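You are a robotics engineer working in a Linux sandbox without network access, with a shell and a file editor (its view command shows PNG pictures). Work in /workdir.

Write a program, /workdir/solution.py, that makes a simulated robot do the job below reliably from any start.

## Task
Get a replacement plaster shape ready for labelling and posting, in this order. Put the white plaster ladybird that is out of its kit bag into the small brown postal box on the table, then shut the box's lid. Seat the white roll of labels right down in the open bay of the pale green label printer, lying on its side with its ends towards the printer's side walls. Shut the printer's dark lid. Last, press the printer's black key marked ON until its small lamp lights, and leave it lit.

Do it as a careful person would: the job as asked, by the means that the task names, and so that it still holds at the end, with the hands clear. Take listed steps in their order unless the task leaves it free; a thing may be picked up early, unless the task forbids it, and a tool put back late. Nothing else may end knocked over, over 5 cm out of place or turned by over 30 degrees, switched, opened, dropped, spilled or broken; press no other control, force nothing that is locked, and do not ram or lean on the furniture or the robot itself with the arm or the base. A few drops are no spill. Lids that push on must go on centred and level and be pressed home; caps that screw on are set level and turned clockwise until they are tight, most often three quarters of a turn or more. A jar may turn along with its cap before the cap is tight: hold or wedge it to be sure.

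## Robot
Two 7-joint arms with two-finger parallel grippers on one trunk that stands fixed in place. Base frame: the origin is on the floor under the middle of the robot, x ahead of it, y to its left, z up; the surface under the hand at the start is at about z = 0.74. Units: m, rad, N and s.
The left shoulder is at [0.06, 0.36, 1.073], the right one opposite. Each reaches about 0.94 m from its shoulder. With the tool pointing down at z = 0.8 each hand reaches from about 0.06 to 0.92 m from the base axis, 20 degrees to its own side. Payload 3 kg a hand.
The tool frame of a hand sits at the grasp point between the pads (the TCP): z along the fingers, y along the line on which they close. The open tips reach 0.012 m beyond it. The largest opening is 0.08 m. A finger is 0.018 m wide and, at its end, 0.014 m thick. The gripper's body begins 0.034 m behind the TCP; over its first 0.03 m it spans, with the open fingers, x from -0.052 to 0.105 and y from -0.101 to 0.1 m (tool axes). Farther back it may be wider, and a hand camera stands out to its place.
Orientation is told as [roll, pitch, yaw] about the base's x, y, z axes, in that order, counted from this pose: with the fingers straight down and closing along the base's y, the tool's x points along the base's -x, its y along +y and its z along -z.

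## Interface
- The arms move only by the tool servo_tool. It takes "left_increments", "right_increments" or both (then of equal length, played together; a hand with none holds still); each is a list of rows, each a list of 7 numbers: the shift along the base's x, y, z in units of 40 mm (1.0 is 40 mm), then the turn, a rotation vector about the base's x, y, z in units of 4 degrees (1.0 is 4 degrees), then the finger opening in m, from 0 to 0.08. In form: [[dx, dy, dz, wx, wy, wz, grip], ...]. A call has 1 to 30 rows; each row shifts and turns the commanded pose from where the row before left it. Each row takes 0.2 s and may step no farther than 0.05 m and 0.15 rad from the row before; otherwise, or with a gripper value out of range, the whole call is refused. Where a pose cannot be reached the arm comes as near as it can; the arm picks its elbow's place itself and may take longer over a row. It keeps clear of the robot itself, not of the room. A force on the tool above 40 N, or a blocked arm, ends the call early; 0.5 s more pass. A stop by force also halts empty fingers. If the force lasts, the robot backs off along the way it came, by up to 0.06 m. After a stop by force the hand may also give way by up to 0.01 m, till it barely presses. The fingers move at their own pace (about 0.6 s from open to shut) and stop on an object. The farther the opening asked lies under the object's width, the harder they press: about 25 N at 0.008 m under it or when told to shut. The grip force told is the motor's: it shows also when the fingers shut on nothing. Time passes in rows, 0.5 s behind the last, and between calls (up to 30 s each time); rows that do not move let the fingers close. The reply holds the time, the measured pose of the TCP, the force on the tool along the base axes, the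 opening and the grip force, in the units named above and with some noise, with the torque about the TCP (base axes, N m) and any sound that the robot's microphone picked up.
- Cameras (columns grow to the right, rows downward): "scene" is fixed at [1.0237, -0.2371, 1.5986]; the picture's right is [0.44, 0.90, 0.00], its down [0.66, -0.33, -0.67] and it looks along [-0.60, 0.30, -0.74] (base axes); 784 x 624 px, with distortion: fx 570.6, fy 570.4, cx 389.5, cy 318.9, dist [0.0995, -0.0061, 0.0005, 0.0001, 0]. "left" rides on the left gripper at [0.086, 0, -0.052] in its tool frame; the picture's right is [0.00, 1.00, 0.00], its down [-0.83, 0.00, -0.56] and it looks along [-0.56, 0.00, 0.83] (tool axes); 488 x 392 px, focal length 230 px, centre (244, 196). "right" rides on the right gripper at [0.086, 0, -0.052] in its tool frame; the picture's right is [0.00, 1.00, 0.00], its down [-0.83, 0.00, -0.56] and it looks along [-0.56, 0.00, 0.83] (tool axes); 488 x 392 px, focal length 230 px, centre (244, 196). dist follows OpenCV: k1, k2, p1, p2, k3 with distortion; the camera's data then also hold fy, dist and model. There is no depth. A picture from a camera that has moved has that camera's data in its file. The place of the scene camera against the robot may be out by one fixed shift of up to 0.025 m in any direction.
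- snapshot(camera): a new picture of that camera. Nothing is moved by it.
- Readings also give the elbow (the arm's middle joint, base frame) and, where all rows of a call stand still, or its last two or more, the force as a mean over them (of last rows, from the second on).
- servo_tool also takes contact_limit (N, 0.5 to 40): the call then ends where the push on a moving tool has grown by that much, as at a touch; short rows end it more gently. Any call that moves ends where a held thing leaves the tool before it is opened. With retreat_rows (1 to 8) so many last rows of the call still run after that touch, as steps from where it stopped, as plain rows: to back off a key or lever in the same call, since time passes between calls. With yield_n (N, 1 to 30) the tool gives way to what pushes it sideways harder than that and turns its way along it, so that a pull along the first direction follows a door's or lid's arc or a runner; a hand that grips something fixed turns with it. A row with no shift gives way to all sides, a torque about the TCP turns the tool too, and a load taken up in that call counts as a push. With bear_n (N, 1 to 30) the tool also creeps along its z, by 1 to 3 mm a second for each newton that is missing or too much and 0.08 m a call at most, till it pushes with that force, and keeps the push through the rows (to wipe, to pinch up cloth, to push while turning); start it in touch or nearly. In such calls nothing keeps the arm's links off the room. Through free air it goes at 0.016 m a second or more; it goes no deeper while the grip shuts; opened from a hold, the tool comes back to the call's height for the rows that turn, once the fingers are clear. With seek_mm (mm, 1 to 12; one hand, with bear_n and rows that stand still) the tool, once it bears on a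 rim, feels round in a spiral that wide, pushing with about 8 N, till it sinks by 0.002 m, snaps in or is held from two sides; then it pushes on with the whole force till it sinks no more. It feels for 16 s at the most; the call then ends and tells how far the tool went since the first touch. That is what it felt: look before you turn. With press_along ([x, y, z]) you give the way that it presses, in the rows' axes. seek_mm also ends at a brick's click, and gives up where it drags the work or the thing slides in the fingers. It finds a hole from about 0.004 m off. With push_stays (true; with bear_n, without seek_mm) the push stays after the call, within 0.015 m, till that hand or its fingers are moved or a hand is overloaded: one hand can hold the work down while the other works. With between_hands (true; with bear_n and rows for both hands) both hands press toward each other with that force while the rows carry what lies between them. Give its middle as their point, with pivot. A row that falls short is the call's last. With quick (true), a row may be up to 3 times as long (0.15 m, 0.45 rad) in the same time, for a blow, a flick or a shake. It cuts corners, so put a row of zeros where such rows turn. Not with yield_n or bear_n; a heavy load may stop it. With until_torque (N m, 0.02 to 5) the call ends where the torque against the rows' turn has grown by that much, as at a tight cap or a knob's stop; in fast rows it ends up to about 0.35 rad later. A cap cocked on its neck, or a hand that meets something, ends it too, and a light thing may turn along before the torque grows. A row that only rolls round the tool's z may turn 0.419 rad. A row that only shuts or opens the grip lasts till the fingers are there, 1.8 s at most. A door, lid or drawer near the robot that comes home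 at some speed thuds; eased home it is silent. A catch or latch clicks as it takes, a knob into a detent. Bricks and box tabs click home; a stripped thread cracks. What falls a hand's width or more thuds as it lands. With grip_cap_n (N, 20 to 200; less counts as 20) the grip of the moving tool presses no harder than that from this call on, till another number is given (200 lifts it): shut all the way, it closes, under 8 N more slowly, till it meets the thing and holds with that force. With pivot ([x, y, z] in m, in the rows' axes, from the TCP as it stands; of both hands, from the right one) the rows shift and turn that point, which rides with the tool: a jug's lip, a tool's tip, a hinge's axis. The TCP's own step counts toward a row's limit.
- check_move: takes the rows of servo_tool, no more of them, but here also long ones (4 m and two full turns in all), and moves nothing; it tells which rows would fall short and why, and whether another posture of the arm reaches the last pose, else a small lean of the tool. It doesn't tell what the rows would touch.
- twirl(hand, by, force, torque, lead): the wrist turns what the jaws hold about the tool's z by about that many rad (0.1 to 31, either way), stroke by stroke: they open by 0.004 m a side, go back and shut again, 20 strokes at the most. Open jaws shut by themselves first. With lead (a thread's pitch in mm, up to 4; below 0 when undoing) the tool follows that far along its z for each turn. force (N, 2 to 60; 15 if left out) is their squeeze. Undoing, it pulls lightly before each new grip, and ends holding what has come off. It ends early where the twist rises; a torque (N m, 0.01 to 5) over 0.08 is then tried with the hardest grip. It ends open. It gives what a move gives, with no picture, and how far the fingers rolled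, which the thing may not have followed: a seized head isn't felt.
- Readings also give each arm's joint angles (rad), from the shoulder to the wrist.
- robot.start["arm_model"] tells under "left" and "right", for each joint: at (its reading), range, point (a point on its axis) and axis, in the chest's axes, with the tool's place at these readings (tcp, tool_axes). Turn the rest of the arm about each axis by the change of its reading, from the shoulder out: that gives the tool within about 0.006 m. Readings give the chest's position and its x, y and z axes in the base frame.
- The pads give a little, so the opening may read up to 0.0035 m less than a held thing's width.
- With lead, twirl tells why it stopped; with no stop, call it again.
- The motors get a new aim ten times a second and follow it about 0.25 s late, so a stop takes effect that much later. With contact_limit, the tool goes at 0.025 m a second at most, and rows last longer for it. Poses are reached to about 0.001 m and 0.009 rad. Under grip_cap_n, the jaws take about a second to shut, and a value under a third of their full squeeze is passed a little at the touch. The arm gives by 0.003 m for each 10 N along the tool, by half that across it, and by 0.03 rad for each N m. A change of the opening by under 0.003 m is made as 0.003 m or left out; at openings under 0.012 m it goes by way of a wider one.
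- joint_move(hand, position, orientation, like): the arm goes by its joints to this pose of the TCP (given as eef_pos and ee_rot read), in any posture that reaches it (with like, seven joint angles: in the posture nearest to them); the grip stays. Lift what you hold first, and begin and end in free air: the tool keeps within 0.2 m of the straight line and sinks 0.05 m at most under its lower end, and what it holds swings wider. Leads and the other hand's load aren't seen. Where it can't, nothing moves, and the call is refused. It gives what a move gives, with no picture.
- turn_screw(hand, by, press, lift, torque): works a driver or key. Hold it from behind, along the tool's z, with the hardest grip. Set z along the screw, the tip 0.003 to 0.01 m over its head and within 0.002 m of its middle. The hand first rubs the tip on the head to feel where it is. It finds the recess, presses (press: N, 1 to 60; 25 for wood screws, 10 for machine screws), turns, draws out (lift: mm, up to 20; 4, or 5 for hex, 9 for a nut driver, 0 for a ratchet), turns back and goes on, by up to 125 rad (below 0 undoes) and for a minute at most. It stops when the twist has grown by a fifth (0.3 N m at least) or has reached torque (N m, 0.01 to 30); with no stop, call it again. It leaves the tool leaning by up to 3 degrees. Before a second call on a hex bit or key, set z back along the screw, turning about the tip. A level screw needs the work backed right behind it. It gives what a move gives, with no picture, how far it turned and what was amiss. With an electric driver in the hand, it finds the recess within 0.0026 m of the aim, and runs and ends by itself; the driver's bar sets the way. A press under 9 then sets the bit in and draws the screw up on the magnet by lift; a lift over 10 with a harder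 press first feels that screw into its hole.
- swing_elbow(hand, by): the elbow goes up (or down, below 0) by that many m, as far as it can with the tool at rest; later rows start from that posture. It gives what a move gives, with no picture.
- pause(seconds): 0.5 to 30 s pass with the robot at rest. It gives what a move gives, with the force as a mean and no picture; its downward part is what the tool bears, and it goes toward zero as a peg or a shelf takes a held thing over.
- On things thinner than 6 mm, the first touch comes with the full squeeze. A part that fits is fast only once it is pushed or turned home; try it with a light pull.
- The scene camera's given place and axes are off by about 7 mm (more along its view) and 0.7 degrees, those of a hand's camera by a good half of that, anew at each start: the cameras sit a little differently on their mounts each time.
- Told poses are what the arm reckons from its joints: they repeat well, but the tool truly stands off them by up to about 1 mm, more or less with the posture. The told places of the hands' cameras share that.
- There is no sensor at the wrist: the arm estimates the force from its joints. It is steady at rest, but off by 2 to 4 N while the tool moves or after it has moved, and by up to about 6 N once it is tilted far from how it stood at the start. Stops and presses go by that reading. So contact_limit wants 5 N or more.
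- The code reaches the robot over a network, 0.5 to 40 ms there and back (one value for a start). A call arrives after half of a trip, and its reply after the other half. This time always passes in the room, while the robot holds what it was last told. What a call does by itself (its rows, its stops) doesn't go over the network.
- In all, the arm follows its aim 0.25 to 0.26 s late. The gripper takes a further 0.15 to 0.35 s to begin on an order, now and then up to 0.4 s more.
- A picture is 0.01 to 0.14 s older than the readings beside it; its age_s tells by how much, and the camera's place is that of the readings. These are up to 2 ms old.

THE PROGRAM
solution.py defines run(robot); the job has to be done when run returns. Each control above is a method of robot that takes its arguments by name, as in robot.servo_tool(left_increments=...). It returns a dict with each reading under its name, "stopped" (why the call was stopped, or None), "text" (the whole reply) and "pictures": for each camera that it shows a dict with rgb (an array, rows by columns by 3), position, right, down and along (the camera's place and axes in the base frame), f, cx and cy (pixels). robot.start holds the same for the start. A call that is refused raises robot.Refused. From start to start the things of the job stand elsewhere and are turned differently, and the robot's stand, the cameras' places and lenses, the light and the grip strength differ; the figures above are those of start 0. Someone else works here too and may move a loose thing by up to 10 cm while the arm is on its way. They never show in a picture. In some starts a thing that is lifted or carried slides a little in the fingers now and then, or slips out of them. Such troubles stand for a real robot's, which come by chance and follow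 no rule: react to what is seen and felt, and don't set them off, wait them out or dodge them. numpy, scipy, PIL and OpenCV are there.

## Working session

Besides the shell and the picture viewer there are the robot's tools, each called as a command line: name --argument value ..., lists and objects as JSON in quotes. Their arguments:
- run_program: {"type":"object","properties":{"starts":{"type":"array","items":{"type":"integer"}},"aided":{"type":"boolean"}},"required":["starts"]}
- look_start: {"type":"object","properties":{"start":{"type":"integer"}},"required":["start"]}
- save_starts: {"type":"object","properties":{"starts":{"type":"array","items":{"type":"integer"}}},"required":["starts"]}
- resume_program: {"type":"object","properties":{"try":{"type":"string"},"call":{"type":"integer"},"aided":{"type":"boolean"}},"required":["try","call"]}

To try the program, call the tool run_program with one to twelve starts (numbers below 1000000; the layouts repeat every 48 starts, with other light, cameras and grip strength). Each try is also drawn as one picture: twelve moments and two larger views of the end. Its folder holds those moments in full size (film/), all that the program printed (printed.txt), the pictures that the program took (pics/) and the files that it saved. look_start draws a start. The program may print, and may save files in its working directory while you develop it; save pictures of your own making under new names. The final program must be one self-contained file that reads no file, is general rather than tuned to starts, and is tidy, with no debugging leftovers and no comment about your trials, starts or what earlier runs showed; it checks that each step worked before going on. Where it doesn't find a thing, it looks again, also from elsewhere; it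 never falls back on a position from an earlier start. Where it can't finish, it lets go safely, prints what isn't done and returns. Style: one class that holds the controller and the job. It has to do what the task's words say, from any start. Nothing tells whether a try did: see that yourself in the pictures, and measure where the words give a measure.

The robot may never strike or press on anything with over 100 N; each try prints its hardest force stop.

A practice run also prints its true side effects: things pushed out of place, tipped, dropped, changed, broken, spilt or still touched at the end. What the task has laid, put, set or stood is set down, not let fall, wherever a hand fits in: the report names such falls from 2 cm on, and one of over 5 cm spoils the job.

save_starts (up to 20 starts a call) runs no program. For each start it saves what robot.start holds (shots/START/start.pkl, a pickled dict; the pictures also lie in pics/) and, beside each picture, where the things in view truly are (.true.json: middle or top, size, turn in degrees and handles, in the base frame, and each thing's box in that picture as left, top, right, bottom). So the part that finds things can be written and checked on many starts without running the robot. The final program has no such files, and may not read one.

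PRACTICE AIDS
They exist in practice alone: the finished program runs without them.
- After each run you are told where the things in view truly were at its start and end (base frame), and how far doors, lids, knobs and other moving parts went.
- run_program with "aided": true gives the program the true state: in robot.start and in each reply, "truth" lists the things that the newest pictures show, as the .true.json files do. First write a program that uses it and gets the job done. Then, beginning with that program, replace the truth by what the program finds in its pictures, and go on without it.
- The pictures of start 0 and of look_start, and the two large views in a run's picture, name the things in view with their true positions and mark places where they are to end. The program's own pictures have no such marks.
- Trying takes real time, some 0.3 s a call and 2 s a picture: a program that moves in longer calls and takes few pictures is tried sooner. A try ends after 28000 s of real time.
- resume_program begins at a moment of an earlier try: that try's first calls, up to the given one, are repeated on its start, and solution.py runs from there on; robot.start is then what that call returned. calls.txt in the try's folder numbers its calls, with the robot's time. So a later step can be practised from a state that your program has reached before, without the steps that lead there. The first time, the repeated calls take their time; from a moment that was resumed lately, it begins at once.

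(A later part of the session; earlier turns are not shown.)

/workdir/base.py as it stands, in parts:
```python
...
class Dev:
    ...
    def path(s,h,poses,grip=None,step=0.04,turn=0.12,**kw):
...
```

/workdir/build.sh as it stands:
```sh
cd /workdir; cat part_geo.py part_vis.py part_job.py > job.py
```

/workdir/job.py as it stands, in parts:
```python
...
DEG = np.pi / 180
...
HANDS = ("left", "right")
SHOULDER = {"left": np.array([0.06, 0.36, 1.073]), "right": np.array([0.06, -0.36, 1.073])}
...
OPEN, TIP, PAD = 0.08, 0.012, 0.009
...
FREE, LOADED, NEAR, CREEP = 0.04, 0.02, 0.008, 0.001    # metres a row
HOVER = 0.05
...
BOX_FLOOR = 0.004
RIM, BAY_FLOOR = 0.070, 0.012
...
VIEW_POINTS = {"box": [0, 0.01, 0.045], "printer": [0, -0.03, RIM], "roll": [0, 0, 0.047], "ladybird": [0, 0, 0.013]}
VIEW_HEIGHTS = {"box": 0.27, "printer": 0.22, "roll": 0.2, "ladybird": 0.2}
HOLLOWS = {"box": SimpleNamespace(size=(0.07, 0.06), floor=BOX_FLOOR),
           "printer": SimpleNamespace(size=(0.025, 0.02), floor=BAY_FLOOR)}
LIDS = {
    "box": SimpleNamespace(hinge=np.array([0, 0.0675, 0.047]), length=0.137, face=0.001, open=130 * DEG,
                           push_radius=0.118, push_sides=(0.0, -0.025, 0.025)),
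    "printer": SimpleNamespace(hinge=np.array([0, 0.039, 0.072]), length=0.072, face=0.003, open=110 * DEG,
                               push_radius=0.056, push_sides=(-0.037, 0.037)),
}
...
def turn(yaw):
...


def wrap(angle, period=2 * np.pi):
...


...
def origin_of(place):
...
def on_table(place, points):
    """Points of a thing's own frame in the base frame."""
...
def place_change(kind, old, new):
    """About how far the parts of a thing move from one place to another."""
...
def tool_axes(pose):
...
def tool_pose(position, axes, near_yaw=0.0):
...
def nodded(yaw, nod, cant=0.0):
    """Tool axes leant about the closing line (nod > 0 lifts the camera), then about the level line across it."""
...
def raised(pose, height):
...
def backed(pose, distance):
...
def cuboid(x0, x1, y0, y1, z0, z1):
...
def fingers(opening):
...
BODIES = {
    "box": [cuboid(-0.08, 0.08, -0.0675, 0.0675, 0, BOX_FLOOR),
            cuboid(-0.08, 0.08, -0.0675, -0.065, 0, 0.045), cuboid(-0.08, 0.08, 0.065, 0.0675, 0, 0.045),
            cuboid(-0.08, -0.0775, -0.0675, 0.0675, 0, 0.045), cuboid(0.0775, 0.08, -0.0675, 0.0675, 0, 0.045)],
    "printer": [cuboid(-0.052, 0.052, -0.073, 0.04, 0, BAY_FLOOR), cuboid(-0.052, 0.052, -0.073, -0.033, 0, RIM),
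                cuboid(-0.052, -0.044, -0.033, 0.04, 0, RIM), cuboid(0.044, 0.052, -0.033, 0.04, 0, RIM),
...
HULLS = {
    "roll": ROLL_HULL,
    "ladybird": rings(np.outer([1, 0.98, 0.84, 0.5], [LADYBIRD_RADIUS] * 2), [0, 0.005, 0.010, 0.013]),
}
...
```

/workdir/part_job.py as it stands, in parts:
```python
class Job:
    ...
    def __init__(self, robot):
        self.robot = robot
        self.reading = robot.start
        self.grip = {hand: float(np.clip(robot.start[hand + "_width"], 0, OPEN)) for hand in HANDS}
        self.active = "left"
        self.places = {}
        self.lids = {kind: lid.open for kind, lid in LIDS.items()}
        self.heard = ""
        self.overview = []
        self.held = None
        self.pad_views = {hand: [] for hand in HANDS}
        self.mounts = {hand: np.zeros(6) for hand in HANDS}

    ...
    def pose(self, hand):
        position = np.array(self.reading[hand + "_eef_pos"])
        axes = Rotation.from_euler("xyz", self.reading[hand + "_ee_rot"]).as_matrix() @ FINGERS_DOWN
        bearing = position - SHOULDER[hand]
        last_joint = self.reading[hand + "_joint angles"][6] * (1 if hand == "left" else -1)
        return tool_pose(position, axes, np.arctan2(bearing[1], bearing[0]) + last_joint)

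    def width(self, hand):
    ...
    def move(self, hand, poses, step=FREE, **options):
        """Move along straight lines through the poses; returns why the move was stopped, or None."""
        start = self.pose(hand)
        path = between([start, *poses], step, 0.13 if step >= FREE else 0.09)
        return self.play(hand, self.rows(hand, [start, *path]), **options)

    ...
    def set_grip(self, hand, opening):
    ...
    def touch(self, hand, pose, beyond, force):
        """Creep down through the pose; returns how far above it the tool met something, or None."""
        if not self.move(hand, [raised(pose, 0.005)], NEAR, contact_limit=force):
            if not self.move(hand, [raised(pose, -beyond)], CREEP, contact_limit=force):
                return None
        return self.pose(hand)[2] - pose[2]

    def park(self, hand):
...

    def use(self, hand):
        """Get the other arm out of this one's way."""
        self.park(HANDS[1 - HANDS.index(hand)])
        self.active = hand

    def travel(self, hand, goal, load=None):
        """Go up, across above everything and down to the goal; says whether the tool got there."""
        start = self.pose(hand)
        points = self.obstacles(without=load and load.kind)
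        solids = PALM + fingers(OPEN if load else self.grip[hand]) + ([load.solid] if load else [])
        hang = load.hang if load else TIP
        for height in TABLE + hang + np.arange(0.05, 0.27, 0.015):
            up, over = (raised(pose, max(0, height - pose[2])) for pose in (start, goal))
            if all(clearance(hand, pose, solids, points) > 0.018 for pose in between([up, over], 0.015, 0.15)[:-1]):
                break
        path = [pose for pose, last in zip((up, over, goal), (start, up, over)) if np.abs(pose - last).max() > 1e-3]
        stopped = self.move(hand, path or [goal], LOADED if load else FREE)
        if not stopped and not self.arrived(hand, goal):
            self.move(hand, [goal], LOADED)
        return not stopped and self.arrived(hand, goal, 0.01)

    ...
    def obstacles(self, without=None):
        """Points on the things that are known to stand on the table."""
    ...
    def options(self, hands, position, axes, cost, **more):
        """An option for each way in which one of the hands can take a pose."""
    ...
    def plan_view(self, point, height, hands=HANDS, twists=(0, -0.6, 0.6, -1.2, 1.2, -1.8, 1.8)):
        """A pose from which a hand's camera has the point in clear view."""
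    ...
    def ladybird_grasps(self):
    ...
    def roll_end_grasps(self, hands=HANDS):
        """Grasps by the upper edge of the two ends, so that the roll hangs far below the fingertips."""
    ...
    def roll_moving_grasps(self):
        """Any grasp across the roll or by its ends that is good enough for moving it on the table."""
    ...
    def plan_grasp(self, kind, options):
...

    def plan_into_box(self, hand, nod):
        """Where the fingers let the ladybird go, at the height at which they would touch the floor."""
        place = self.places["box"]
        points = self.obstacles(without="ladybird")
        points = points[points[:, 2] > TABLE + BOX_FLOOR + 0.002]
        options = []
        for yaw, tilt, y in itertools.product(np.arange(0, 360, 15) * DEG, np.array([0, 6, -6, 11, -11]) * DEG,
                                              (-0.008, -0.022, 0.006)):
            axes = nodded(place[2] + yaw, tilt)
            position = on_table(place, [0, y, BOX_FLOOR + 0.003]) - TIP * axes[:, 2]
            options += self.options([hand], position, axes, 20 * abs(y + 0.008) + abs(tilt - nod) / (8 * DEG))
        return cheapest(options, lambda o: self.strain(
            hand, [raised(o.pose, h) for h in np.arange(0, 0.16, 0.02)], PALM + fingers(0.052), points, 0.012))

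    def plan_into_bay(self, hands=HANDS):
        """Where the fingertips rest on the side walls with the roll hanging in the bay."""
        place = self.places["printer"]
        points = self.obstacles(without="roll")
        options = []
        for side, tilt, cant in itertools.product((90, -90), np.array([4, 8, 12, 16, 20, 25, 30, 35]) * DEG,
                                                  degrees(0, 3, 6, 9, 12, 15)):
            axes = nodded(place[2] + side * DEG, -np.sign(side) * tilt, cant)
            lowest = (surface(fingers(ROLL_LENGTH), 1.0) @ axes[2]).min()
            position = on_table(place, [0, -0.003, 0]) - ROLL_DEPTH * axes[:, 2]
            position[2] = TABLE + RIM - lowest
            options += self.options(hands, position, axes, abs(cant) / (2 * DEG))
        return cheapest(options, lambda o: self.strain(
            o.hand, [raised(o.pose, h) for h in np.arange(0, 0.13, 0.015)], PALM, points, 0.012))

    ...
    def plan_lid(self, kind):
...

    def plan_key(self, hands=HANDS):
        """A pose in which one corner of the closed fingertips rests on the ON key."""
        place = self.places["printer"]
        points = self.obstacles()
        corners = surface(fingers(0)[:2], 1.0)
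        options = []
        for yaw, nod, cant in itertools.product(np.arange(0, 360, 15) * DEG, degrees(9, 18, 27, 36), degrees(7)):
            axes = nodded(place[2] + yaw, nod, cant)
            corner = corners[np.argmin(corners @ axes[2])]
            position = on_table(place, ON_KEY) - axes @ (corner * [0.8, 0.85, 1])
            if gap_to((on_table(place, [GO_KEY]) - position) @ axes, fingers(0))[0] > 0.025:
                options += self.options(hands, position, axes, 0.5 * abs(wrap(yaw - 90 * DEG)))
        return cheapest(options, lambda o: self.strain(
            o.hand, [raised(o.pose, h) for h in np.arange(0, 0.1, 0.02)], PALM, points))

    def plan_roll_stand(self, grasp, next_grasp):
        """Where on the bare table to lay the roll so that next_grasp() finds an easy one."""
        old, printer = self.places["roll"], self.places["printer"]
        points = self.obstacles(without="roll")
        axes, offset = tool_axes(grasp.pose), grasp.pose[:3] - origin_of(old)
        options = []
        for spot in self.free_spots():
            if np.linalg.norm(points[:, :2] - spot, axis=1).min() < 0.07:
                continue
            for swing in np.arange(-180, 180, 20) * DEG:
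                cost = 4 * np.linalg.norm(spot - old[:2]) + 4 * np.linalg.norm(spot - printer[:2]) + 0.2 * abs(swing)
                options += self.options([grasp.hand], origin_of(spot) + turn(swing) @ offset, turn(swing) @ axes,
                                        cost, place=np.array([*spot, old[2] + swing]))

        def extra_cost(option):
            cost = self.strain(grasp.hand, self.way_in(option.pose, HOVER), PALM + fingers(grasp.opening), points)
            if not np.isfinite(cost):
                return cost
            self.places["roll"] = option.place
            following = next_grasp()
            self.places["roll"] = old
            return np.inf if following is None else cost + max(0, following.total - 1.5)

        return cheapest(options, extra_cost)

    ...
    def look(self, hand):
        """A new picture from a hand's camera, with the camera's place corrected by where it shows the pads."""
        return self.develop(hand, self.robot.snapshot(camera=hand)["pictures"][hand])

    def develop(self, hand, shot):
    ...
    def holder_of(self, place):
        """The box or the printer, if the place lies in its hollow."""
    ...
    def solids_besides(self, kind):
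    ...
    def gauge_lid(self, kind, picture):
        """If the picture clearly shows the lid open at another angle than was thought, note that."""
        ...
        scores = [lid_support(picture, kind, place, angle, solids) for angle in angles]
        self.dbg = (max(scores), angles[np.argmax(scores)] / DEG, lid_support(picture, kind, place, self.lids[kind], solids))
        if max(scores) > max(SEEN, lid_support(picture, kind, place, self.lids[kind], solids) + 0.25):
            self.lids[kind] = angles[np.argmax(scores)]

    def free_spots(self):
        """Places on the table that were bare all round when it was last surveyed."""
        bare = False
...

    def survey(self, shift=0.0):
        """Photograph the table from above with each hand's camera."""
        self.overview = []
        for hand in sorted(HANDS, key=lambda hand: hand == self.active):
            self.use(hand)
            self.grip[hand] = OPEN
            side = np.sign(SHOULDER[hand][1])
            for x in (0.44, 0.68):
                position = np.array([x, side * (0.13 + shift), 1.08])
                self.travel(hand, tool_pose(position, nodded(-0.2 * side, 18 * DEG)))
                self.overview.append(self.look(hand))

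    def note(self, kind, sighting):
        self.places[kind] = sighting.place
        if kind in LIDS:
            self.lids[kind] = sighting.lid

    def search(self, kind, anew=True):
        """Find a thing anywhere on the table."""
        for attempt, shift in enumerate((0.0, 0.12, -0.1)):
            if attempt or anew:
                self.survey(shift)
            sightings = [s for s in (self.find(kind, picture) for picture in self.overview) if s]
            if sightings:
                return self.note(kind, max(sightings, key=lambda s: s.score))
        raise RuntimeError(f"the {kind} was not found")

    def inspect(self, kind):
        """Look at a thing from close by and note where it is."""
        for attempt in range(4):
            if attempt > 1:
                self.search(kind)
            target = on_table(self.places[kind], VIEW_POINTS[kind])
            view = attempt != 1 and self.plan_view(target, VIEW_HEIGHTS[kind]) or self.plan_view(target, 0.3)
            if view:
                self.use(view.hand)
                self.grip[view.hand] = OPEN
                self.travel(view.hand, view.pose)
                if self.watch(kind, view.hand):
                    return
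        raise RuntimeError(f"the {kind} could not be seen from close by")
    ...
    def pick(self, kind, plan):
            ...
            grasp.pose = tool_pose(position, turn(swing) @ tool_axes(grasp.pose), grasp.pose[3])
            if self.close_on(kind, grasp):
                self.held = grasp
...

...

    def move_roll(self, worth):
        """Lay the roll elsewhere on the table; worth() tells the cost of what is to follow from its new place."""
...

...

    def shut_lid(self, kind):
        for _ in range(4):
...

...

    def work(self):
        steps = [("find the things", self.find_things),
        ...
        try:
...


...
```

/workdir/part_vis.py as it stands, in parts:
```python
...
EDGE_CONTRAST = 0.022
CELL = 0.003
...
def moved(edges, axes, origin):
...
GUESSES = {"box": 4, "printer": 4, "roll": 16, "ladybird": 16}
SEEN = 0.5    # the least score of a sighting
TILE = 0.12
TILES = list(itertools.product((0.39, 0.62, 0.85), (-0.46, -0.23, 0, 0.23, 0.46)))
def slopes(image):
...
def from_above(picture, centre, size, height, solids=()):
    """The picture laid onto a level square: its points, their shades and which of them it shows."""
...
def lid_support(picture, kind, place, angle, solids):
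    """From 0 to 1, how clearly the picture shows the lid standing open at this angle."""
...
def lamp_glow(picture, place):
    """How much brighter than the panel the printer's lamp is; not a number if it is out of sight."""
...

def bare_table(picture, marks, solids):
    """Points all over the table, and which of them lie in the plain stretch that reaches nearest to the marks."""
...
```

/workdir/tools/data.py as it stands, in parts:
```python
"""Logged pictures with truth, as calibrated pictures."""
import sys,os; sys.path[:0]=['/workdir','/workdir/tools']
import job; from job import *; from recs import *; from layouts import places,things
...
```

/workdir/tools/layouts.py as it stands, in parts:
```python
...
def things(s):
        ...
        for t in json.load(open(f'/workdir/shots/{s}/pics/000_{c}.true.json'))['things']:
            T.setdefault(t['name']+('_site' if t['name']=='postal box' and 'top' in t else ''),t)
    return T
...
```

View /workdir/v/m.png

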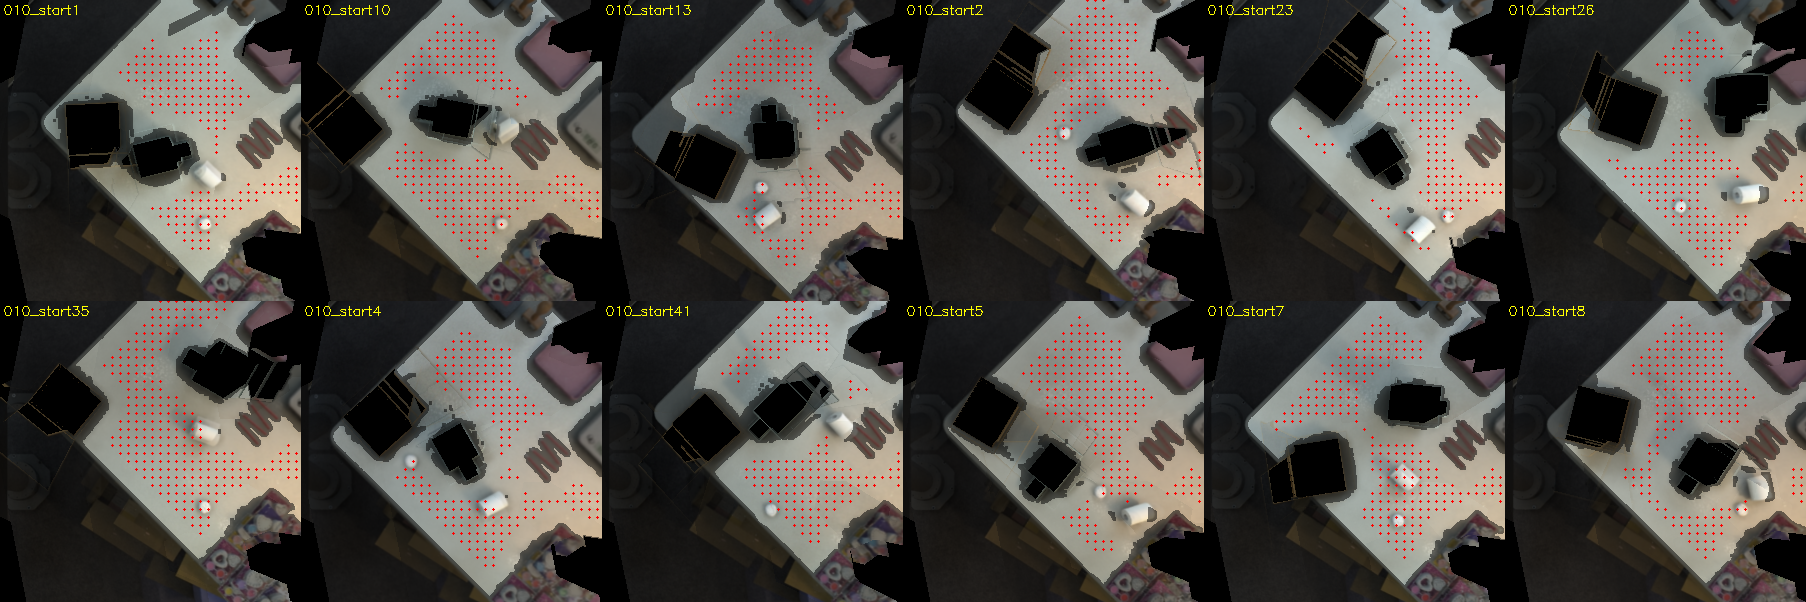

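```bash
cd /workdir
grep -h "touch" runs/010_start{1,2,8,35}/log.txt | cut -c1-150
python3 - <<'E'
j=open('part_job.py').read()
a=j.index('    def free_spots(self')
j=j[:a]+'''    def survey(self, shift=0.0):
        """Photograph the table from above with each hand's camera."""
        self.overview = []
        for hand in sorted(HANDS, key=lambda hand: hand == self.active):
            self.use(hand, OPEN)
            side = np.sign(SHOULDER[hand][1])
            for x in (0.44, 0.68):
                position = np.array([x, side * (0.13 + shift), 1.08])
                self.travel(hand, tool_pose(position, nodded(-0.2 * side, 18 * DEG)))
                self.overview.append(self.look(hand))

    def search(self, kind, anew=True):
        """Find a thing anywhere on the table, from more places until it is seen clearly."""
        sightings = []
        for attempt, shift in enumerate((0.0, 0.12, -0.1)):
            if attempt or anew:
                self.survey(shift)
            sightings += filter(None, (self.find(kind, picture) for picture in self.overview))
            if any(sighting.score > SURE for sighting in sightings):
                break
        if not sightings:
            raise RuntimeError(f"the {kind} was not found")
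        self.places[kind] = max(sightings, key=lambda sighting: sighting.score).place

    def inspect(self, kind):
        """Look at a thing from close by and note where it is; returns the picture."""
        for attempt in range(4):
            if attempt > 1:
                self.search(kind)
            target = on_table(self.places[kind], VIEW_POINTS[kind])
            view = attempt != 1 and self.plan_view(target, VIEW_HEIGHTS[kind]) or self.plan_view(target, 0.3)
            if view:
                self.use(view.hand, OPEN)
                self.travel(view.hand, view.pose)
                picture = self.watch(kind, view.hand)
                if picture:
                    return picture
        raise RuntimeError(f"the {kind} could not be seen from close by")

    def watch(self, kind, hand):
        """Measure a thing's place with the hand's camera until it is at rest; returns the picture if it was seen."""
        for _ in range(6):
            picture, before = self.look(hand), self.places[kind]
            sighting = self.find(kind, picture, before)
            if sighting is None:
                return None
            self.places[kind] = sighting.place
            if place_change(kind, before, sighting.place) < 0.005:
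                break
            self.reading = self.robot.pause(seconds=0.5)
        return picture

    def recheck(self, kind, hand, pose):
        """Look again before going in: the pose, corrected for what is seen, or None if the thing has been moved."""
        planned = self.places[kind]
        if not self.watch(kind, hand) and kind in HULLS:
            self.inspect(kind)
            return None
        place = self.places[kind]
        if place_change(kind, planned, place) > 0.008:
            return None
        swing = turn(0.0 if kind == "ladybird" else wrap(place[2] - planned[2], np.pi))
        return tool_pose(origin_of(place) + swing @ (pose[:3] - origin_of(planned)), swing @ tool_axes(pose), pose[3])

    # ----------------------------------------------------------- handling
    def pick(self, kind, plan):
        """Grasp a thing and lift it a little; says False if plan() finds no grasp."""
        for _ in range(8):
            grasp = plan()
            if grasp is None:
                return False
            hand = grasp.hand
            self.use(hand, grasp.opening)
            if not self.travel(hand, backed(grasp.pose, HOVER)):
                self.inspect(kind)
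                continue
            grasp.pose = self.recheck(kind, hand, grasp.pose)
            if grasp.pose is None:
                continue
            if self.close_on(kind, grasp):
                return True
            self.let_go(hand, grasp.opening)
            if not self.watch(kind, hand):
                self.inspect(kind)
        raise RuntimeError(f"the {kind} could not be picked up")

    def close_on(self, kind, grasp):
        """Go down round the thing, make sure that it is still there, grip and lift; says whether it is held."""
        hand, place = grasp.hand, self.places[kind]
        if self.move(hand, [backed(grasp.pose, 0.03), grasp.pose], NEAR, contact_limit=7):
            return False
        if not self.arrived(hand, grasp.pose, 0.0007):
            self.move(hand, [grasp.pose], CREEP)
        sighting = self.find(kind, self.look(hand), place)
        if sighting and np.linalg.norm(sighting.place[:2] - place[:2]) > 0.009:
            return False
        self.set_grip(hand, 0.0)
        grasp.kind, grasp.pose, self.held = kind, self.pose(hand), grasp
        points = (on_table(place, HULLS[kind]) - grasp.pose[:3]) @ tool_axes(grasp.pose)
        grasp.solid, grasp.hang = cuboid(*np.c_[points.min(0), points.max(0)].ravel()), points[:, 2].max()
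        if self.holds():
            self.move(hand, [raised(grasp.pose, 0.015)], NEAR)
        return self.holds()

    def holds(self):
        return bool(self.held) and self.held.size[0] < self.width(self.held.hand) < self.held.size[1]

    def still_held(self):
        """If the held thing has slipped out, note that it is to be looked for below the hand."""
        if self.held and not self.holds():
            grasp, self.held = self.held, None
            print(f"The {grasp.kind} slipped out of the fingers.")
            self.places[grasp.kind] = np.array([*self.pose(grasp.hand)[:2], self.places[grasp.kind][2]])
        return bool(self.held)

    def carry(self, goal):
        """Take the held thing to a pose; says whether it is still held."""
        for _ in range(3):
            if self.travel(self.held.hand, goal) or not self.holds():
                return self.still_held()
        raise RuntimeError(f"the hand is held up while it carries the {self.held.kind}")

    def let_go(self, hand, opening):
        self.set_grip(hand, opening)
        self.held = None
        self.move(hand, [backed(self.pose(hand), HOVER)], NEAR)

    def lay_down(self, pose, place):
        """Set the held thing on the table."""
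        grasp = self.held
        if self.carry(raised(pose, 0.015)):
            self.touch(grasp.hand, pose, 0.004, 6)
            self.let_go(grasp.hand, grasp.opening)
            self.places[grasp.kind] = place

    def set_into(self, holder, plan):
        """Lower the held thing into the box or the printer and let it go, or else lay it back where it lay."""
        grasp, hollow = self.held, HOLLOWS[holder]
        for _ in range(3):
            goal = plan()
            if goal is None:
                raise RuntimeError(f"the hand cannot reach into the {holder}")
            if not self.carry(raised(goal.pose, hollow.hover)):
                return
            pose = self.recheck(holder, grasp.hand, goal.pose)
            if pose is None:
                continue
            self.move(grasp.hand, [raised(pose, hollow.hover)], NEAR)
            height = self.touch(grasp.hand, pose, 0.005, 6)
            print("touch", holder, height)
            if not self.still_held():
                return
            if hollow.landing[0] < height < hollow.landing[1]:
                self.move(grasp.hand, [raised(pose, height + 0.001)], CREEP)
                self.let_go(grasp.hand, hollow.opening)
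                spot = pose[:2] if holder == "box" else self.places[holder][:2]
                self.places[grasp.kind] = np.array([*spot, self.places[holder][2]])
                return
            self.move(grasp.hand, [raised(pose, hollow.hover)], NEAR)
            break
        self.lay_down(grasp.pose, self.places[grasp.kind])
        self.inspect(holder)

    def move_roll(self, next_grasp):
        """Lay the roll elsewhere on the table, so that next_grasp() finds one."""
        if not self.pick("roll", lambda: self.plan_grasp("roll", self.roll_moving_grasps())):
            raise RuntimeError("no hand can grasp the roll where it lies")
        goal = self.plan_roll_stand(self.held, next_grasp)
        if goal is None:
            raise RuntimeError("there is no free place to lay the roll")
        self.lay_down(goal.pose, goal.place)

    # ------------------------------------------------------------ the job
    def find_things(self):
        self.survey()
        for kind in ("printer", "box", "roll", "ladybird"):
            self.search(kind, anew=False)
        marks = [self.places[kind][:2] for kind in HULLS]
        self.free_spots = bare_spots(self.overview, marks, self.solids_besides(None))
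        for kind in BODIES:
            self.gauge_lid(kind, self.inspect(kind))
        self.inspect("roll")

    def pack_ladybird(self):
        def plan():
            return self.plan_grasp("ladybird", self.ladybird_grasps())

        for _ in range(7):
            self.inspect("ladybird")
            if self.holder_of(self.places["ladybird"]) == "box":
                del self.places["ladybird"]
                return
            if self.pick("ladybird", plan):
                self.set_into("box", self.plan_into_box)
            else:
                self.inspect("roll")
                self.move_roll(plan)
                self.inspect("roll")
        raise RuntimeError("the ladybird is not in the box")

    def shut_lid(self, kind):
        for _ in range(6):
            self.gauge_lid(kind, self.inspect(kind))
            if self.lids[kind] == 0:
                return
            sweep = self.plan_lid(kind)
            if sweep is None:
                raise RuntimeError(f"no hand can get behind the lid of the {kind}")
            hand, poses, planned = sweep.hand, sweep.poses, self.places[kind]
            self.use(hand, 0.0)
            if not self.travel(hand, backed(poses[0], 0.04)):
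                continue
            sighting = self.find(kind, self.look(hand), planned)
            if sighting and sighting.score > SURE and place_change(kind, planned, sighting.place) > 0.012:
                self.places[kind] = sighting.place
                continue
            if not (self.move(hand, poses[:1], NEAR, contact_limit=7) or self.move(hand, poses[1:-3], NEAR)
                    or self.move(hand, poses[-3:-1], NEAR / 2)):
                height = self.touch(hand, poses[-1], 0.006, 10)
                print("touch lid", kind, height, self.heard)
                if height > -0.004:
                    self.lids[kind] = height / LIDS[kind].push_radius if height > 0.003 else 0.0
            self.move(hand, [backed(self.pose(hand), 0.05)], LOADED)
        raise RuntimeError(f"the lid of the {kind} is not shut")

    def load_roll(self):
        for _ in range(8):
            self.inspect("roll")
            if self.holder_of(self.places["roll"]) == "printer":
                if abs(wrap(self.places.pop("roll")[2] - self.places["printer"][2], np.pi)) > 25 * DEG:
                    raise RuntimeError("the roll lies askew in the bay")
                return
            ways = [way for way in (self.plan_into_bay(hand) for hand in HANDS) if way]
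            if not ways:
                raise RuntimeError("no hand reaches the printer's bay")
            hands = [way.hand for way in ways if way.total < min(other.total for other in ways) + 3]

            def plan():
                return self.plan_grasp("roll", self.roll_end_grasps(hands))

            if self.pick("roll", plan):
                self.set_into("printer", lambda: self.plan_into_bay(self.held.hand))
            else:
                self.move_roll(plan)
        raise RuntimeError("the roll is not in the bay")

    def switch_on(self):
        for force in (8, 8, 10, 12, 15):
            press = self.plan_key()
            if press is None:
                raise RuntimeError("no hand reaches the ON key")
            hand = press.hand
            self.use(hand, 0.0)
            arrived = self.travel(hand, raised(press.pose, 0.04))
            pose = self.recheck("printer", hand, press.pose) if arrived else None
            if pose is not None:
                self.move(hand, [raised(pose, 0.04)], NEAR)
                print("touch key", self.touch(hand, pose, 0.006, force), self.heard)
                self.move(hand, [raised(pose, 0.04)], NEAR)
            if lamp_glow(self.inspect("printer"), self.places["printer"]) > LIT:
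                return
        raise RuntimeError("the printer's lamp is not lit")

    def withdraw(self):
        """Put back what is still held, and take both hands clear."""
        try:
            if self.still_held():
                self.lay_down(self.held.pose, self.places[self.held.kind])
        except RuntimeError as trouble:
            print(f"Stopped: {trouble}.")
        for hand in HANDS:
            self.park(hand)

'''+j[j.index('    def work(self'):]
j=j.replace('''        """Creep down through the pose; returns how far above it the tool met something, or None."""
        if not self.move(hand, [raised(pose, 0.005)], NEAR, contact_limit=force):
            if not self.move(hand, [raised(pose, -beyond)], CREEP, contact_limit=force):
                return None
''','''        """Creep down through the pose until something is met; returns the tool's height above the pose."""
        if not self.move(hand, [raised(pose, 0.005)], NEAR, contact_limit=force):
            self.move(hand, [raised(pose, -beyond)], CREEP, contact_limit=force)
''')
j=j.replace('''    def use(self, hand):
        """Get the other arm out of this one's way."""
        self.park(HANDS[1 - HANDS.index(hand)])
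        self.active = hand
''','''    def use(self, hand, opening):
        """Get the other arm out of this one's way, and set the opening that the fingers take as they move."""
        self.park(HANDS[1 - HANDS.index(hand)])
        self.active, self.grip[hand] = hand, opening
''')
j=j.replace('''    def travel(self, hand, goal, load=None):''','''    def travel(self, hand, goal):''').replace('''        start = self.pose(hand)
        points = self.obstacles(without=load and load.kind)''','''        start = self.pose(hand)
        load = self.held if self.held and self.held.hand == hand else None
        points = self.obstacles(without=load and load.kind)''')
j=j.replace('''    def plan_into_box(self, hand, nod):
        """Where the fingers let the ladybird go, at the height at which they would touch the floor."""
        place = self.places["box"]
''','''    def plan_into_box(self):
        """Where the fingers let the ladybird go, just above the floor."""
        place, hand, nod = self.places["box"], self.held.hand, np.arcsin(tool_axes(self.held.pose)[2, 0])
''')
j=j.replace("def plan_into_bay(self, hands=HANDS):","def plan_into_bay(self, hand):").replace("options += self.options(hands, position, axes, abs(cant) / (2 * DEG))","options += self.options([hand], position, axes, abs(cant) / (2 * DEG))")
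j=j.replace("def plan_key(self, hands=HANDS):","def plan_key(self):").replace("options += self.options(hands, position, axes, 0.5 * abs(wrap(yaw","options += self.options(HANDS, position, axes, 0.5 * abs(wrap(yaw")
j=j.replace("for spot in self.free_spots():","for spot in self.free_spots:").replace("        self.overview = []\n        self.held","        self.overview = []\n        self.free_spots = []\n        self.held")
j=j.replace('''        self.dbg = (max(scores), angles[np.argmax(scores)] / DEG, lid_support(picture, kind, place, self.lids[kind], solids))
        if max(scores) > max(SEEN, ''','''        if max(scores) > max(SEEN + 0.1, ''')
open('part_job.py','w').write(j)

s=open('part_vis.py').read()
a=s.index('def bare_table')
s=s[:a]+'''def bare_spots(pictures, marks, solids):
    """Places with bare table all round them.  The table is the plain stretch that lies about the marks."""
    bare = False
    for picture in pictures:
        points, shades, shown = from_above(picture, np.mean(TILES, 0), 0.45, 0.0, solids)
        steep = np.sqrt(sum((slope ** 2).sum(-1) for slope in slopes(cv2.medianBlur(shades, 3))))
        plain = cv2.erode((shown & (steep < 1.5 * EDGE_CONTRAST)).astype(np.uint8), np.ones((3, 3)))
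        count, stretches = cv2.connectedComponents(plain, connectivity=4)
        distance = np.min([np.linalg.norm(points[..., :2] - mark, axis=-1) for mark in marks], 0)
        votes = np.bincount(stretches[(distance < 0.08) & (plain > 0)], minlength=count)
        bare = bare | (distance < 0.045) | (stretches == np.argmax(votes)) & (votes.max() > 200)
    bare = cv2.morphologyEx(bare.astype(np.uint8), cv2.MORPH_CLOSE, np.ones((3, 3)))
    room = cv2.distanceTransform(np.pad(bare, 1), cv2.DIST_L2, 5)[1:-1, 1:-1] * CELL
    return points[::8, ::8, :2][room[::8, ::8] > 0.05]
'''
s=s.replace("SEEN = 0.5    # the least score of a sighting\n","SEEN, SURE = 0.5, 0.75    # scores of a sighting\nLIT = -0.15    # the least glow of the lit lamp\n")
open('part_vis.py','w').write(s)
g=open('part_geo.py').read()
a=g.index('HOLLOWS = {'); b=g.index('LIDS = {')
g=g[:a]+'''# Of each hollow: how far off its middle a thing lies inside, its floor, the height from which the hand goes in,
# between which heights over the planned one the hand must land, and the opening with which it lets go.
HOLLOWS = {
    "box": SimpleNamespace(size=(0.07, 0.06), floor=BOX_FLOOR, hover=0.075, landing=(-0.0055, 0.015), opening=0.05),
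    "printer": SimpleNamespace(size=(0.025, 0.02), floor=BAY_FLOOR, hover=0.06, landing=(-0.0035, 0.004), opening=0.074),
}
'''+g[b:]
open('part_geo.py','w').write(g)
E
cat > dev.py <<'E'
"""Development wrapper: logs pictures, sightings and stops. Truth (if given) is only used for the log."""
import sys,pickle,time,os; sys.path[:0]=['/workdir','/workdir/tools']
from job import *; import job
from layouts import places
def table(tr):
    T={}
    for t in (tr.get('things',tr) if isinstance(tr,dict) else tr or []): T.setdefault(t['name']+('_site' if t['name']=='postal box' and 'top' in t else ''),t)
    return T
import builtins
np.set_printoptions(suppress=True,precision=3,linewidth=200)
def _print(*a):
    t=' '.join(('%.4f'%x if isinstance(x,float) else str(x)) for x in a); open('log.txt','a').write(t+'\n')
    if not t.startswith(('Done','touch','.')): builtins.print(t)
print=job.print=_print
def chain(depth=2):
    c=[]; f=sys._getframe(depth)
    while f and f.f_code.co_name!='work':
        if f.f_code.co_name[0]!='<' and f.f_code.co_filename.endswith('job.py'): c.append(f.f_code.co_name)
        f=f.f_back
    return c
class Logged(Job):
    n=0; known={}
    def play(s,hand,rows,**o):
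        r=super().play(hand,rows,**o); c=chain()
        if r and not ('contact_limit' in o and 'as much as was asked' in r and 'touch' in c): print('  STOP t%.0f'%s.reading['time'],c[1:3],r[:110],np.round(s.pose(hand),3))
        return r
    def travel(s,hand,goal):
        r=super().travel(hand,goal)
        if not r: print('  travel short t%.0f'%s.reading['time'],chain()[:2],hand,np.round(goal,3),np.round(s.pose(hand)-goal,3),s.reading[hand+'_joint angles'])
        return r
    def look(s,hand):
        o=s.robot.snapshot(camera=hand); d=dict(o['pictures'][hand]); T=table(o.get('truth')); s.known={**s.known,**T}
        p=s.develop(hand,d); p.n=s.n; p.T=T; s.n+=1
        p.rec=dict(pic={k:v for k,v in d.items() if k!='rgb'},png=cv2.imencode('.png',np.array(d['rgb']))[1],camera=hand,truth=T,known=s.known,chain=chain(),kinds=[],found={},
                 places=dict(s.places),lids=dict(s.lids),read={k:v for k,v in s.reading.items() if k.startswith(('left','right','time'))},held=s.held is not None,grip=dict(s.grip),eye=p.eye,axes=p.axes,blockers=p.blockers,spots=s.free_spots)
        pickle.dump(p.rec,open('p%03d.pkl'%p.n,'wb'))
        return p
    def find(s,kind,p,near=None):
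        r=super().find(kind,p,near); t=places(p.T).get(kind); c=chain()
        p.rec['kinds'].append(kind); p.rec['found'][kind]=r and (r.place,r.score); p.rec.setdefault('before',{})[kind]=dict(s.places); pickle.dump(p.rec,open('p%03d.pkl'%p.n,'wb'))
        e=place_change(kind,t,r.place) if r and t is not None else 0; mv=place_change(kind,near,r.place) if r and near is not None else 0
        loud=near is not None and (e>.006 or mv>.012 or not r and c[0] not in('close_on','shut_lid'))
        print('  find' if loud else '.find','p%d t%.0f'%(p.n,s.reading['time']),kind,'/'.join(c[:3]),'%.2f'%r.score if r else None,r.place if r else '','err %.1f moved %.0f'%(e*1000,mv*1000))
        return r
    def gauge_lid(s,kind,p):
        a=s.lids[kind]; super().gauge_lid(kind,p)
        if a!=s.lids[kind]: print('  lid p%d'%p.n,kind,a/DEG,'->',s.lids[kind]/DEG)
    def survey(s,shift=0.):
        if s.overview: print('  survey again',shift,chain()[:3])
        super().survey(shift)
    def move_roll(s,*a): print('  move_roll',s.places['roll']); super().move_roll(*a)
E
printf 'import sys; sys.path.insert(0,"/workdir")\nfrom dev import *\ndef run(robot): Logged(robot).work()\n' > solution.py; sh build.sh; python3 -m pyflakes job.py 2>/dev/null; python3 -c "import dev"
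```

```text
floor touch -0.0012
lid touch 0.0004 
rim touch 0.0001
lid touch 0.0002 click
key touch -0.0012 click
floor touch -0.0018
lid touch 0.0005 
rim touch None
lid touch None click
key touch None click
floor touch 0.0004
lid touch None 
rim touch 0.0003
lid touch None click
key touch -0.0010 click
floor touch -0.0017
lid touch None 
rim touch None
lid touch None click
key touch -0.0010 click
```

run_program --starts '[10,41,6]' --aided true

```text
start 10: the program ran to its end; ended at 220 s after 114 calls; force stops 0; side effects: none; picture: runs/011_start10/film.png
truly, at the start (base frame, m): plaster ladybird middle [0.769, 0.218, 0.746], turned 91.0 degrees; postal box top [0.311, -0.059, 0.743], turned 138.0 degrees; postal box lid middle [0.233, -0.144, 0.845], turned to 130.0 degrees (shut 0.0, open 130.0); label roll middle [0.773, -0.068, 0.764], turned 147.0 degrees; label roll bay top [0.639, -0.094, 0.752], turned -79.0 degrees; printer lid middle [0.691, -0.084, 0.848], turned to 110.0 degrees (shut 0.0, open 110.0); printer power key middle [0.58, -0.074, 0.81], slid to -0.0 (shut 0.0, open 0.002); printer print key middle [0.59, -0.133, 0.81], slid to -0.0 (shut 0.0, open 0.002); ink pad lid middle [0.726, -0.486, 0.755], turned to -0.0 degrees (shut 0.0, open 165.0); label printer middle [0.598, -0.101, 0.775], turned -79.0 degrees; ink pad middle [0.728, -0.488, 0.747], turned -135.0 degrees; rubber stamp middle [0.82, -0.424, 0.779], turned -135.0 degrees
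truly, at the end (base frame, m): postal box top [0.315, -0.056, 0.743], turned 138.0 degrees; postal box lid middle [0.32, -0.05, 0.785], turned to -0.0 degrees (shut 0.0, open 130.0); label roll middle [0.643, -0.092, 0.776], turned 101.0 degrees; printer lid middle [0.64, -0.093, 0.813], turned to -0.0 degrees (shut 0.0, open 110.0); printer power key middle [0.58, -0.074, 0.81], slid to -0.0 (shut 0.0, open 0.002)
truly, parts that move: postal box lid turns from 0 (shut) to 130 (open) degrees: 130 at the start, -0 to 130 on the way, -0 at the end; printer lid turns from 0 (shut) to 110 (open) degrees: 110 at the start, -0 to 110 on the way, -0 at the end; printer power key slides from 0 (shut) to 2 (open) mm: -0 at the start, -0 to 1.2 on the way, -0 at the end; printer print key slides from 0 (shut) to 2 (open) mm: -0 at the start, -0 to -0 on the way, -0 at the end; ink pad lid turns from 0 (shut) to 165 (open) degrees: -0 at the start, -0 to -0 on the way, -0 at the end; kitchen scale tare button slides from 0 (shut) to 2 (open) mm: -0 at the start, -0 to -0 on the way, -0 at the end; blue paint lid turns from 0 (shut) to 150 (open) degrees: -0 at the start, -0 to -0 on the way, -0 at the end; peach paint lid turns from 0 (shut) to 150 (open) degrees: -0 at the start, -0 to -0 on the way, -0 at the end
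  find p9 t70 ladybird watch/recheck/pick 1.17 [0.766 0.227 0.   ] err 13.7 moved 10
  find p10 t71 ladybird watch/recheck/pick 0.91 [0.748 0.266 0.   ] err 0.1 moved 43
  move_roll [ 0.775 -0.067  2.571]

start 41: the program ran to its end; ended at 240 s after 109 calls; force stops 0; side effects: none; picture: runs/011_start41/film.png
truly, at the start (base frame, m): plaster ladybird middle [0.676, 0.175, 0.746], turned 166.0 degrees; postal box top [0.482, -0.072, 0.743], turned 48.0 degrees; postal box lid middle [0.397, 0.006, 0.845], turned to 130.0 degrees (shut 0.0, open 130.0); label roll middle [0.873, -0.081, 0.764], turned 48.0 degrees; label roll bay top [0.71, -0.138, 0.752], turned -135.0 degrees; printer lid middle [0.747, -0.176, 0.848], turned to 110.0 degrees (shut 0.0, open 110.0); printer power key middle [0.692, -0.078, 0.81], slid to -0.0 (shut 0.0, open 0.002); printer print key middle [0.65, -0.121, 0.81], slid to -0.0 (shut 0.0, open 0.002); postal box middle [0.482, -0.072, 0.762], turned 48.0 degrees; label printer middle [0.681, -0.109, 0.775], turned -135.0 degrees; pink paint lid middle [0.83, 0.372, 0.756], turned to -0.0 degrees (shut 0.0, open 150.0); plaster heart ring middle [0.866, 0.355, 0.747], turned -134.0 degrees; red and pink paint strip middle [0.844, 0.383, 0.748], turned -142.0 degrees; peach paint lid middle [0.907, 0.296, 0.756], turned to -0.0 degrees (shut 0.0, open 150.0); blue paint lid middle [0.937, 0.26, 0.774], turned to -0.0 degrees (shut 0.0, open 150.0); ring painting kit middle [0.87, 0.362, 0.749], turned -137.0 degrees
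truly, at the end (base frame, m): postal box top [0.483, -0.073, 0.743], turned 48.0 degrees; postal box lid middle [0.489, -0.078, 0.785], turned to -0.0 degrees (shut 0.0, open 130.0); label roll middle [0.711, -0.141, 0.776], turned 45.0 degrees; printer lid middle [0.71, -0.139, 0.813], turned to -0.0 degrees (shut 0.0, open 110.0); printer power key middle [0.692, -0.078, 0.81], slid to -0.0 (shut 0.0, open 0.002)
truly, parts that move: postal box lid turns from 0 (shut) to 130 (open) degrees: 130 at the start, -0 to 130 on the way, -0 at the end; printer lid turns from 0 (shut) to 110 (open) degrees: 110 at the start, -0 to 110 on the way, -0 at the end; printer power key slides from 0 (shut) to 2 (open) mm: -0 at the start, -0 to 1.2 on the way, -0 at the end; printer print key slides from 0 (shut) to 2 (open) mm: -0 at the start, -0 to -0 on the way, -0 at the end; pink paint lid turns from 0 (shut) to 150 (open) degrees: -0 at the start, -0 to -0 on the way, -0 at the end; peach paint lid turns from 0 (shut) to 150 (open) degrees: -0 at the start, -0 to -0 on the way, -0 at the end; blue paint lid turns from 0 (shut) to 150 (open) degrees: -0 at the start, -0 to -0 on the way, -0 at the end; self-seal flap turns from 0 (shut) to 165 (open) degrees: 0 at the start, 0 to 0 on the way, 0 at the end
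  move_roll [ 0.873 -0.082  0.822]

start 6: the program ran to its end; ended at 183 s after 91 calls; force stops 0; side effects: none; picture: runs/011_start6/film.png
truly, at the start (base frame, m): plaster ladybird middle [0.568, 0.181, 0.746], turned -96.0 degrees; postal box top [0.46, -0.105, 0.743], turned 126.0 degrees; postal box lid middle [0.367, -0.173, 0.845], turned to 130.0 degrees (shut 0.0, open 130.0); label roll middle [0.839, 0.223, 0.764], turned -6.0 degrees; label roll bay top [0.677, 0.123, 0.752], turned 115.0 degrees; printer lid middle [0.629, 0.101, 0.848], turned to 110.0 degrees (shut 0.0, open 110.0); printer power key middle [0.739, 0.119, 0.81], slid to -0.0 (shut 0.0, open 0.002); printer print key middle [0.714, 0.174, 0.81], slid to -0.0 (shut 0.0, open 0.002); label printer middle [0.714, 0.141, 0.775], turned 115.0 degrees; postal box middle [0.46, -0.105, 0.762], turned 126.0 degrees; red and pink paint strip middle [0.844, 0.454, 0.748], turned -142.0 degrees; plaster heart ring middle [0.866, 0.426, 0.747], turned -134.0 degrees
truly, at the end (base frame, m): postal box top [0.462, -0.104, 0.743], turned 126.0 degrees; postal box lid middle [0.468, -0.099, 0.785], turned to -0.0 degrees (shut 0.0, open 130.0); printer lid middle [0.676, 0.123, 0.813], turned to -0.0 degrees (shut 0.0, open 110.0); printer power key middle [0.739, 0.119, 0.81], slid to -0.0 (shut 0.0, open 0.002)
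truly, parts that move: postal box lid turns from 0 (shut) to 130 (open) degrees: 130 at the start, -0 to 130 on the way, -0 at the end; printer lid turns from 0 (shut) to 110 (open) degrees: 110 at the start, -0 to 110 on the way, -0 at the end; printer power key slides from 0 (shut) to 2 (open) mm: -0 at the start, -0 to 1.2 on the way, -0 at the end; printer print key slides from 0 (shut) to 2 (open) mm: -0 at the start, -0 to -0 on the way, -0 at the end; peach paint lid turns from 0 (shut) to 150 (open) degrees: -0 at the start, -0 to -0 on the way, -0 at the end; crimson paint lid turns from 0 (shut) to 150 (open) degrees: -0 at the start, -0 to -0 on the way, -0 at the end; pink paint lid turns from 0 (shut) to 150 (open) degrees: -0 at the start, -0 to -0 on the way, -0 at the end; self-seal flap turns from 0 (shut) to 165 (open) degrees: 0 at the start, 0 to 0 on the way, 0 at the end
```

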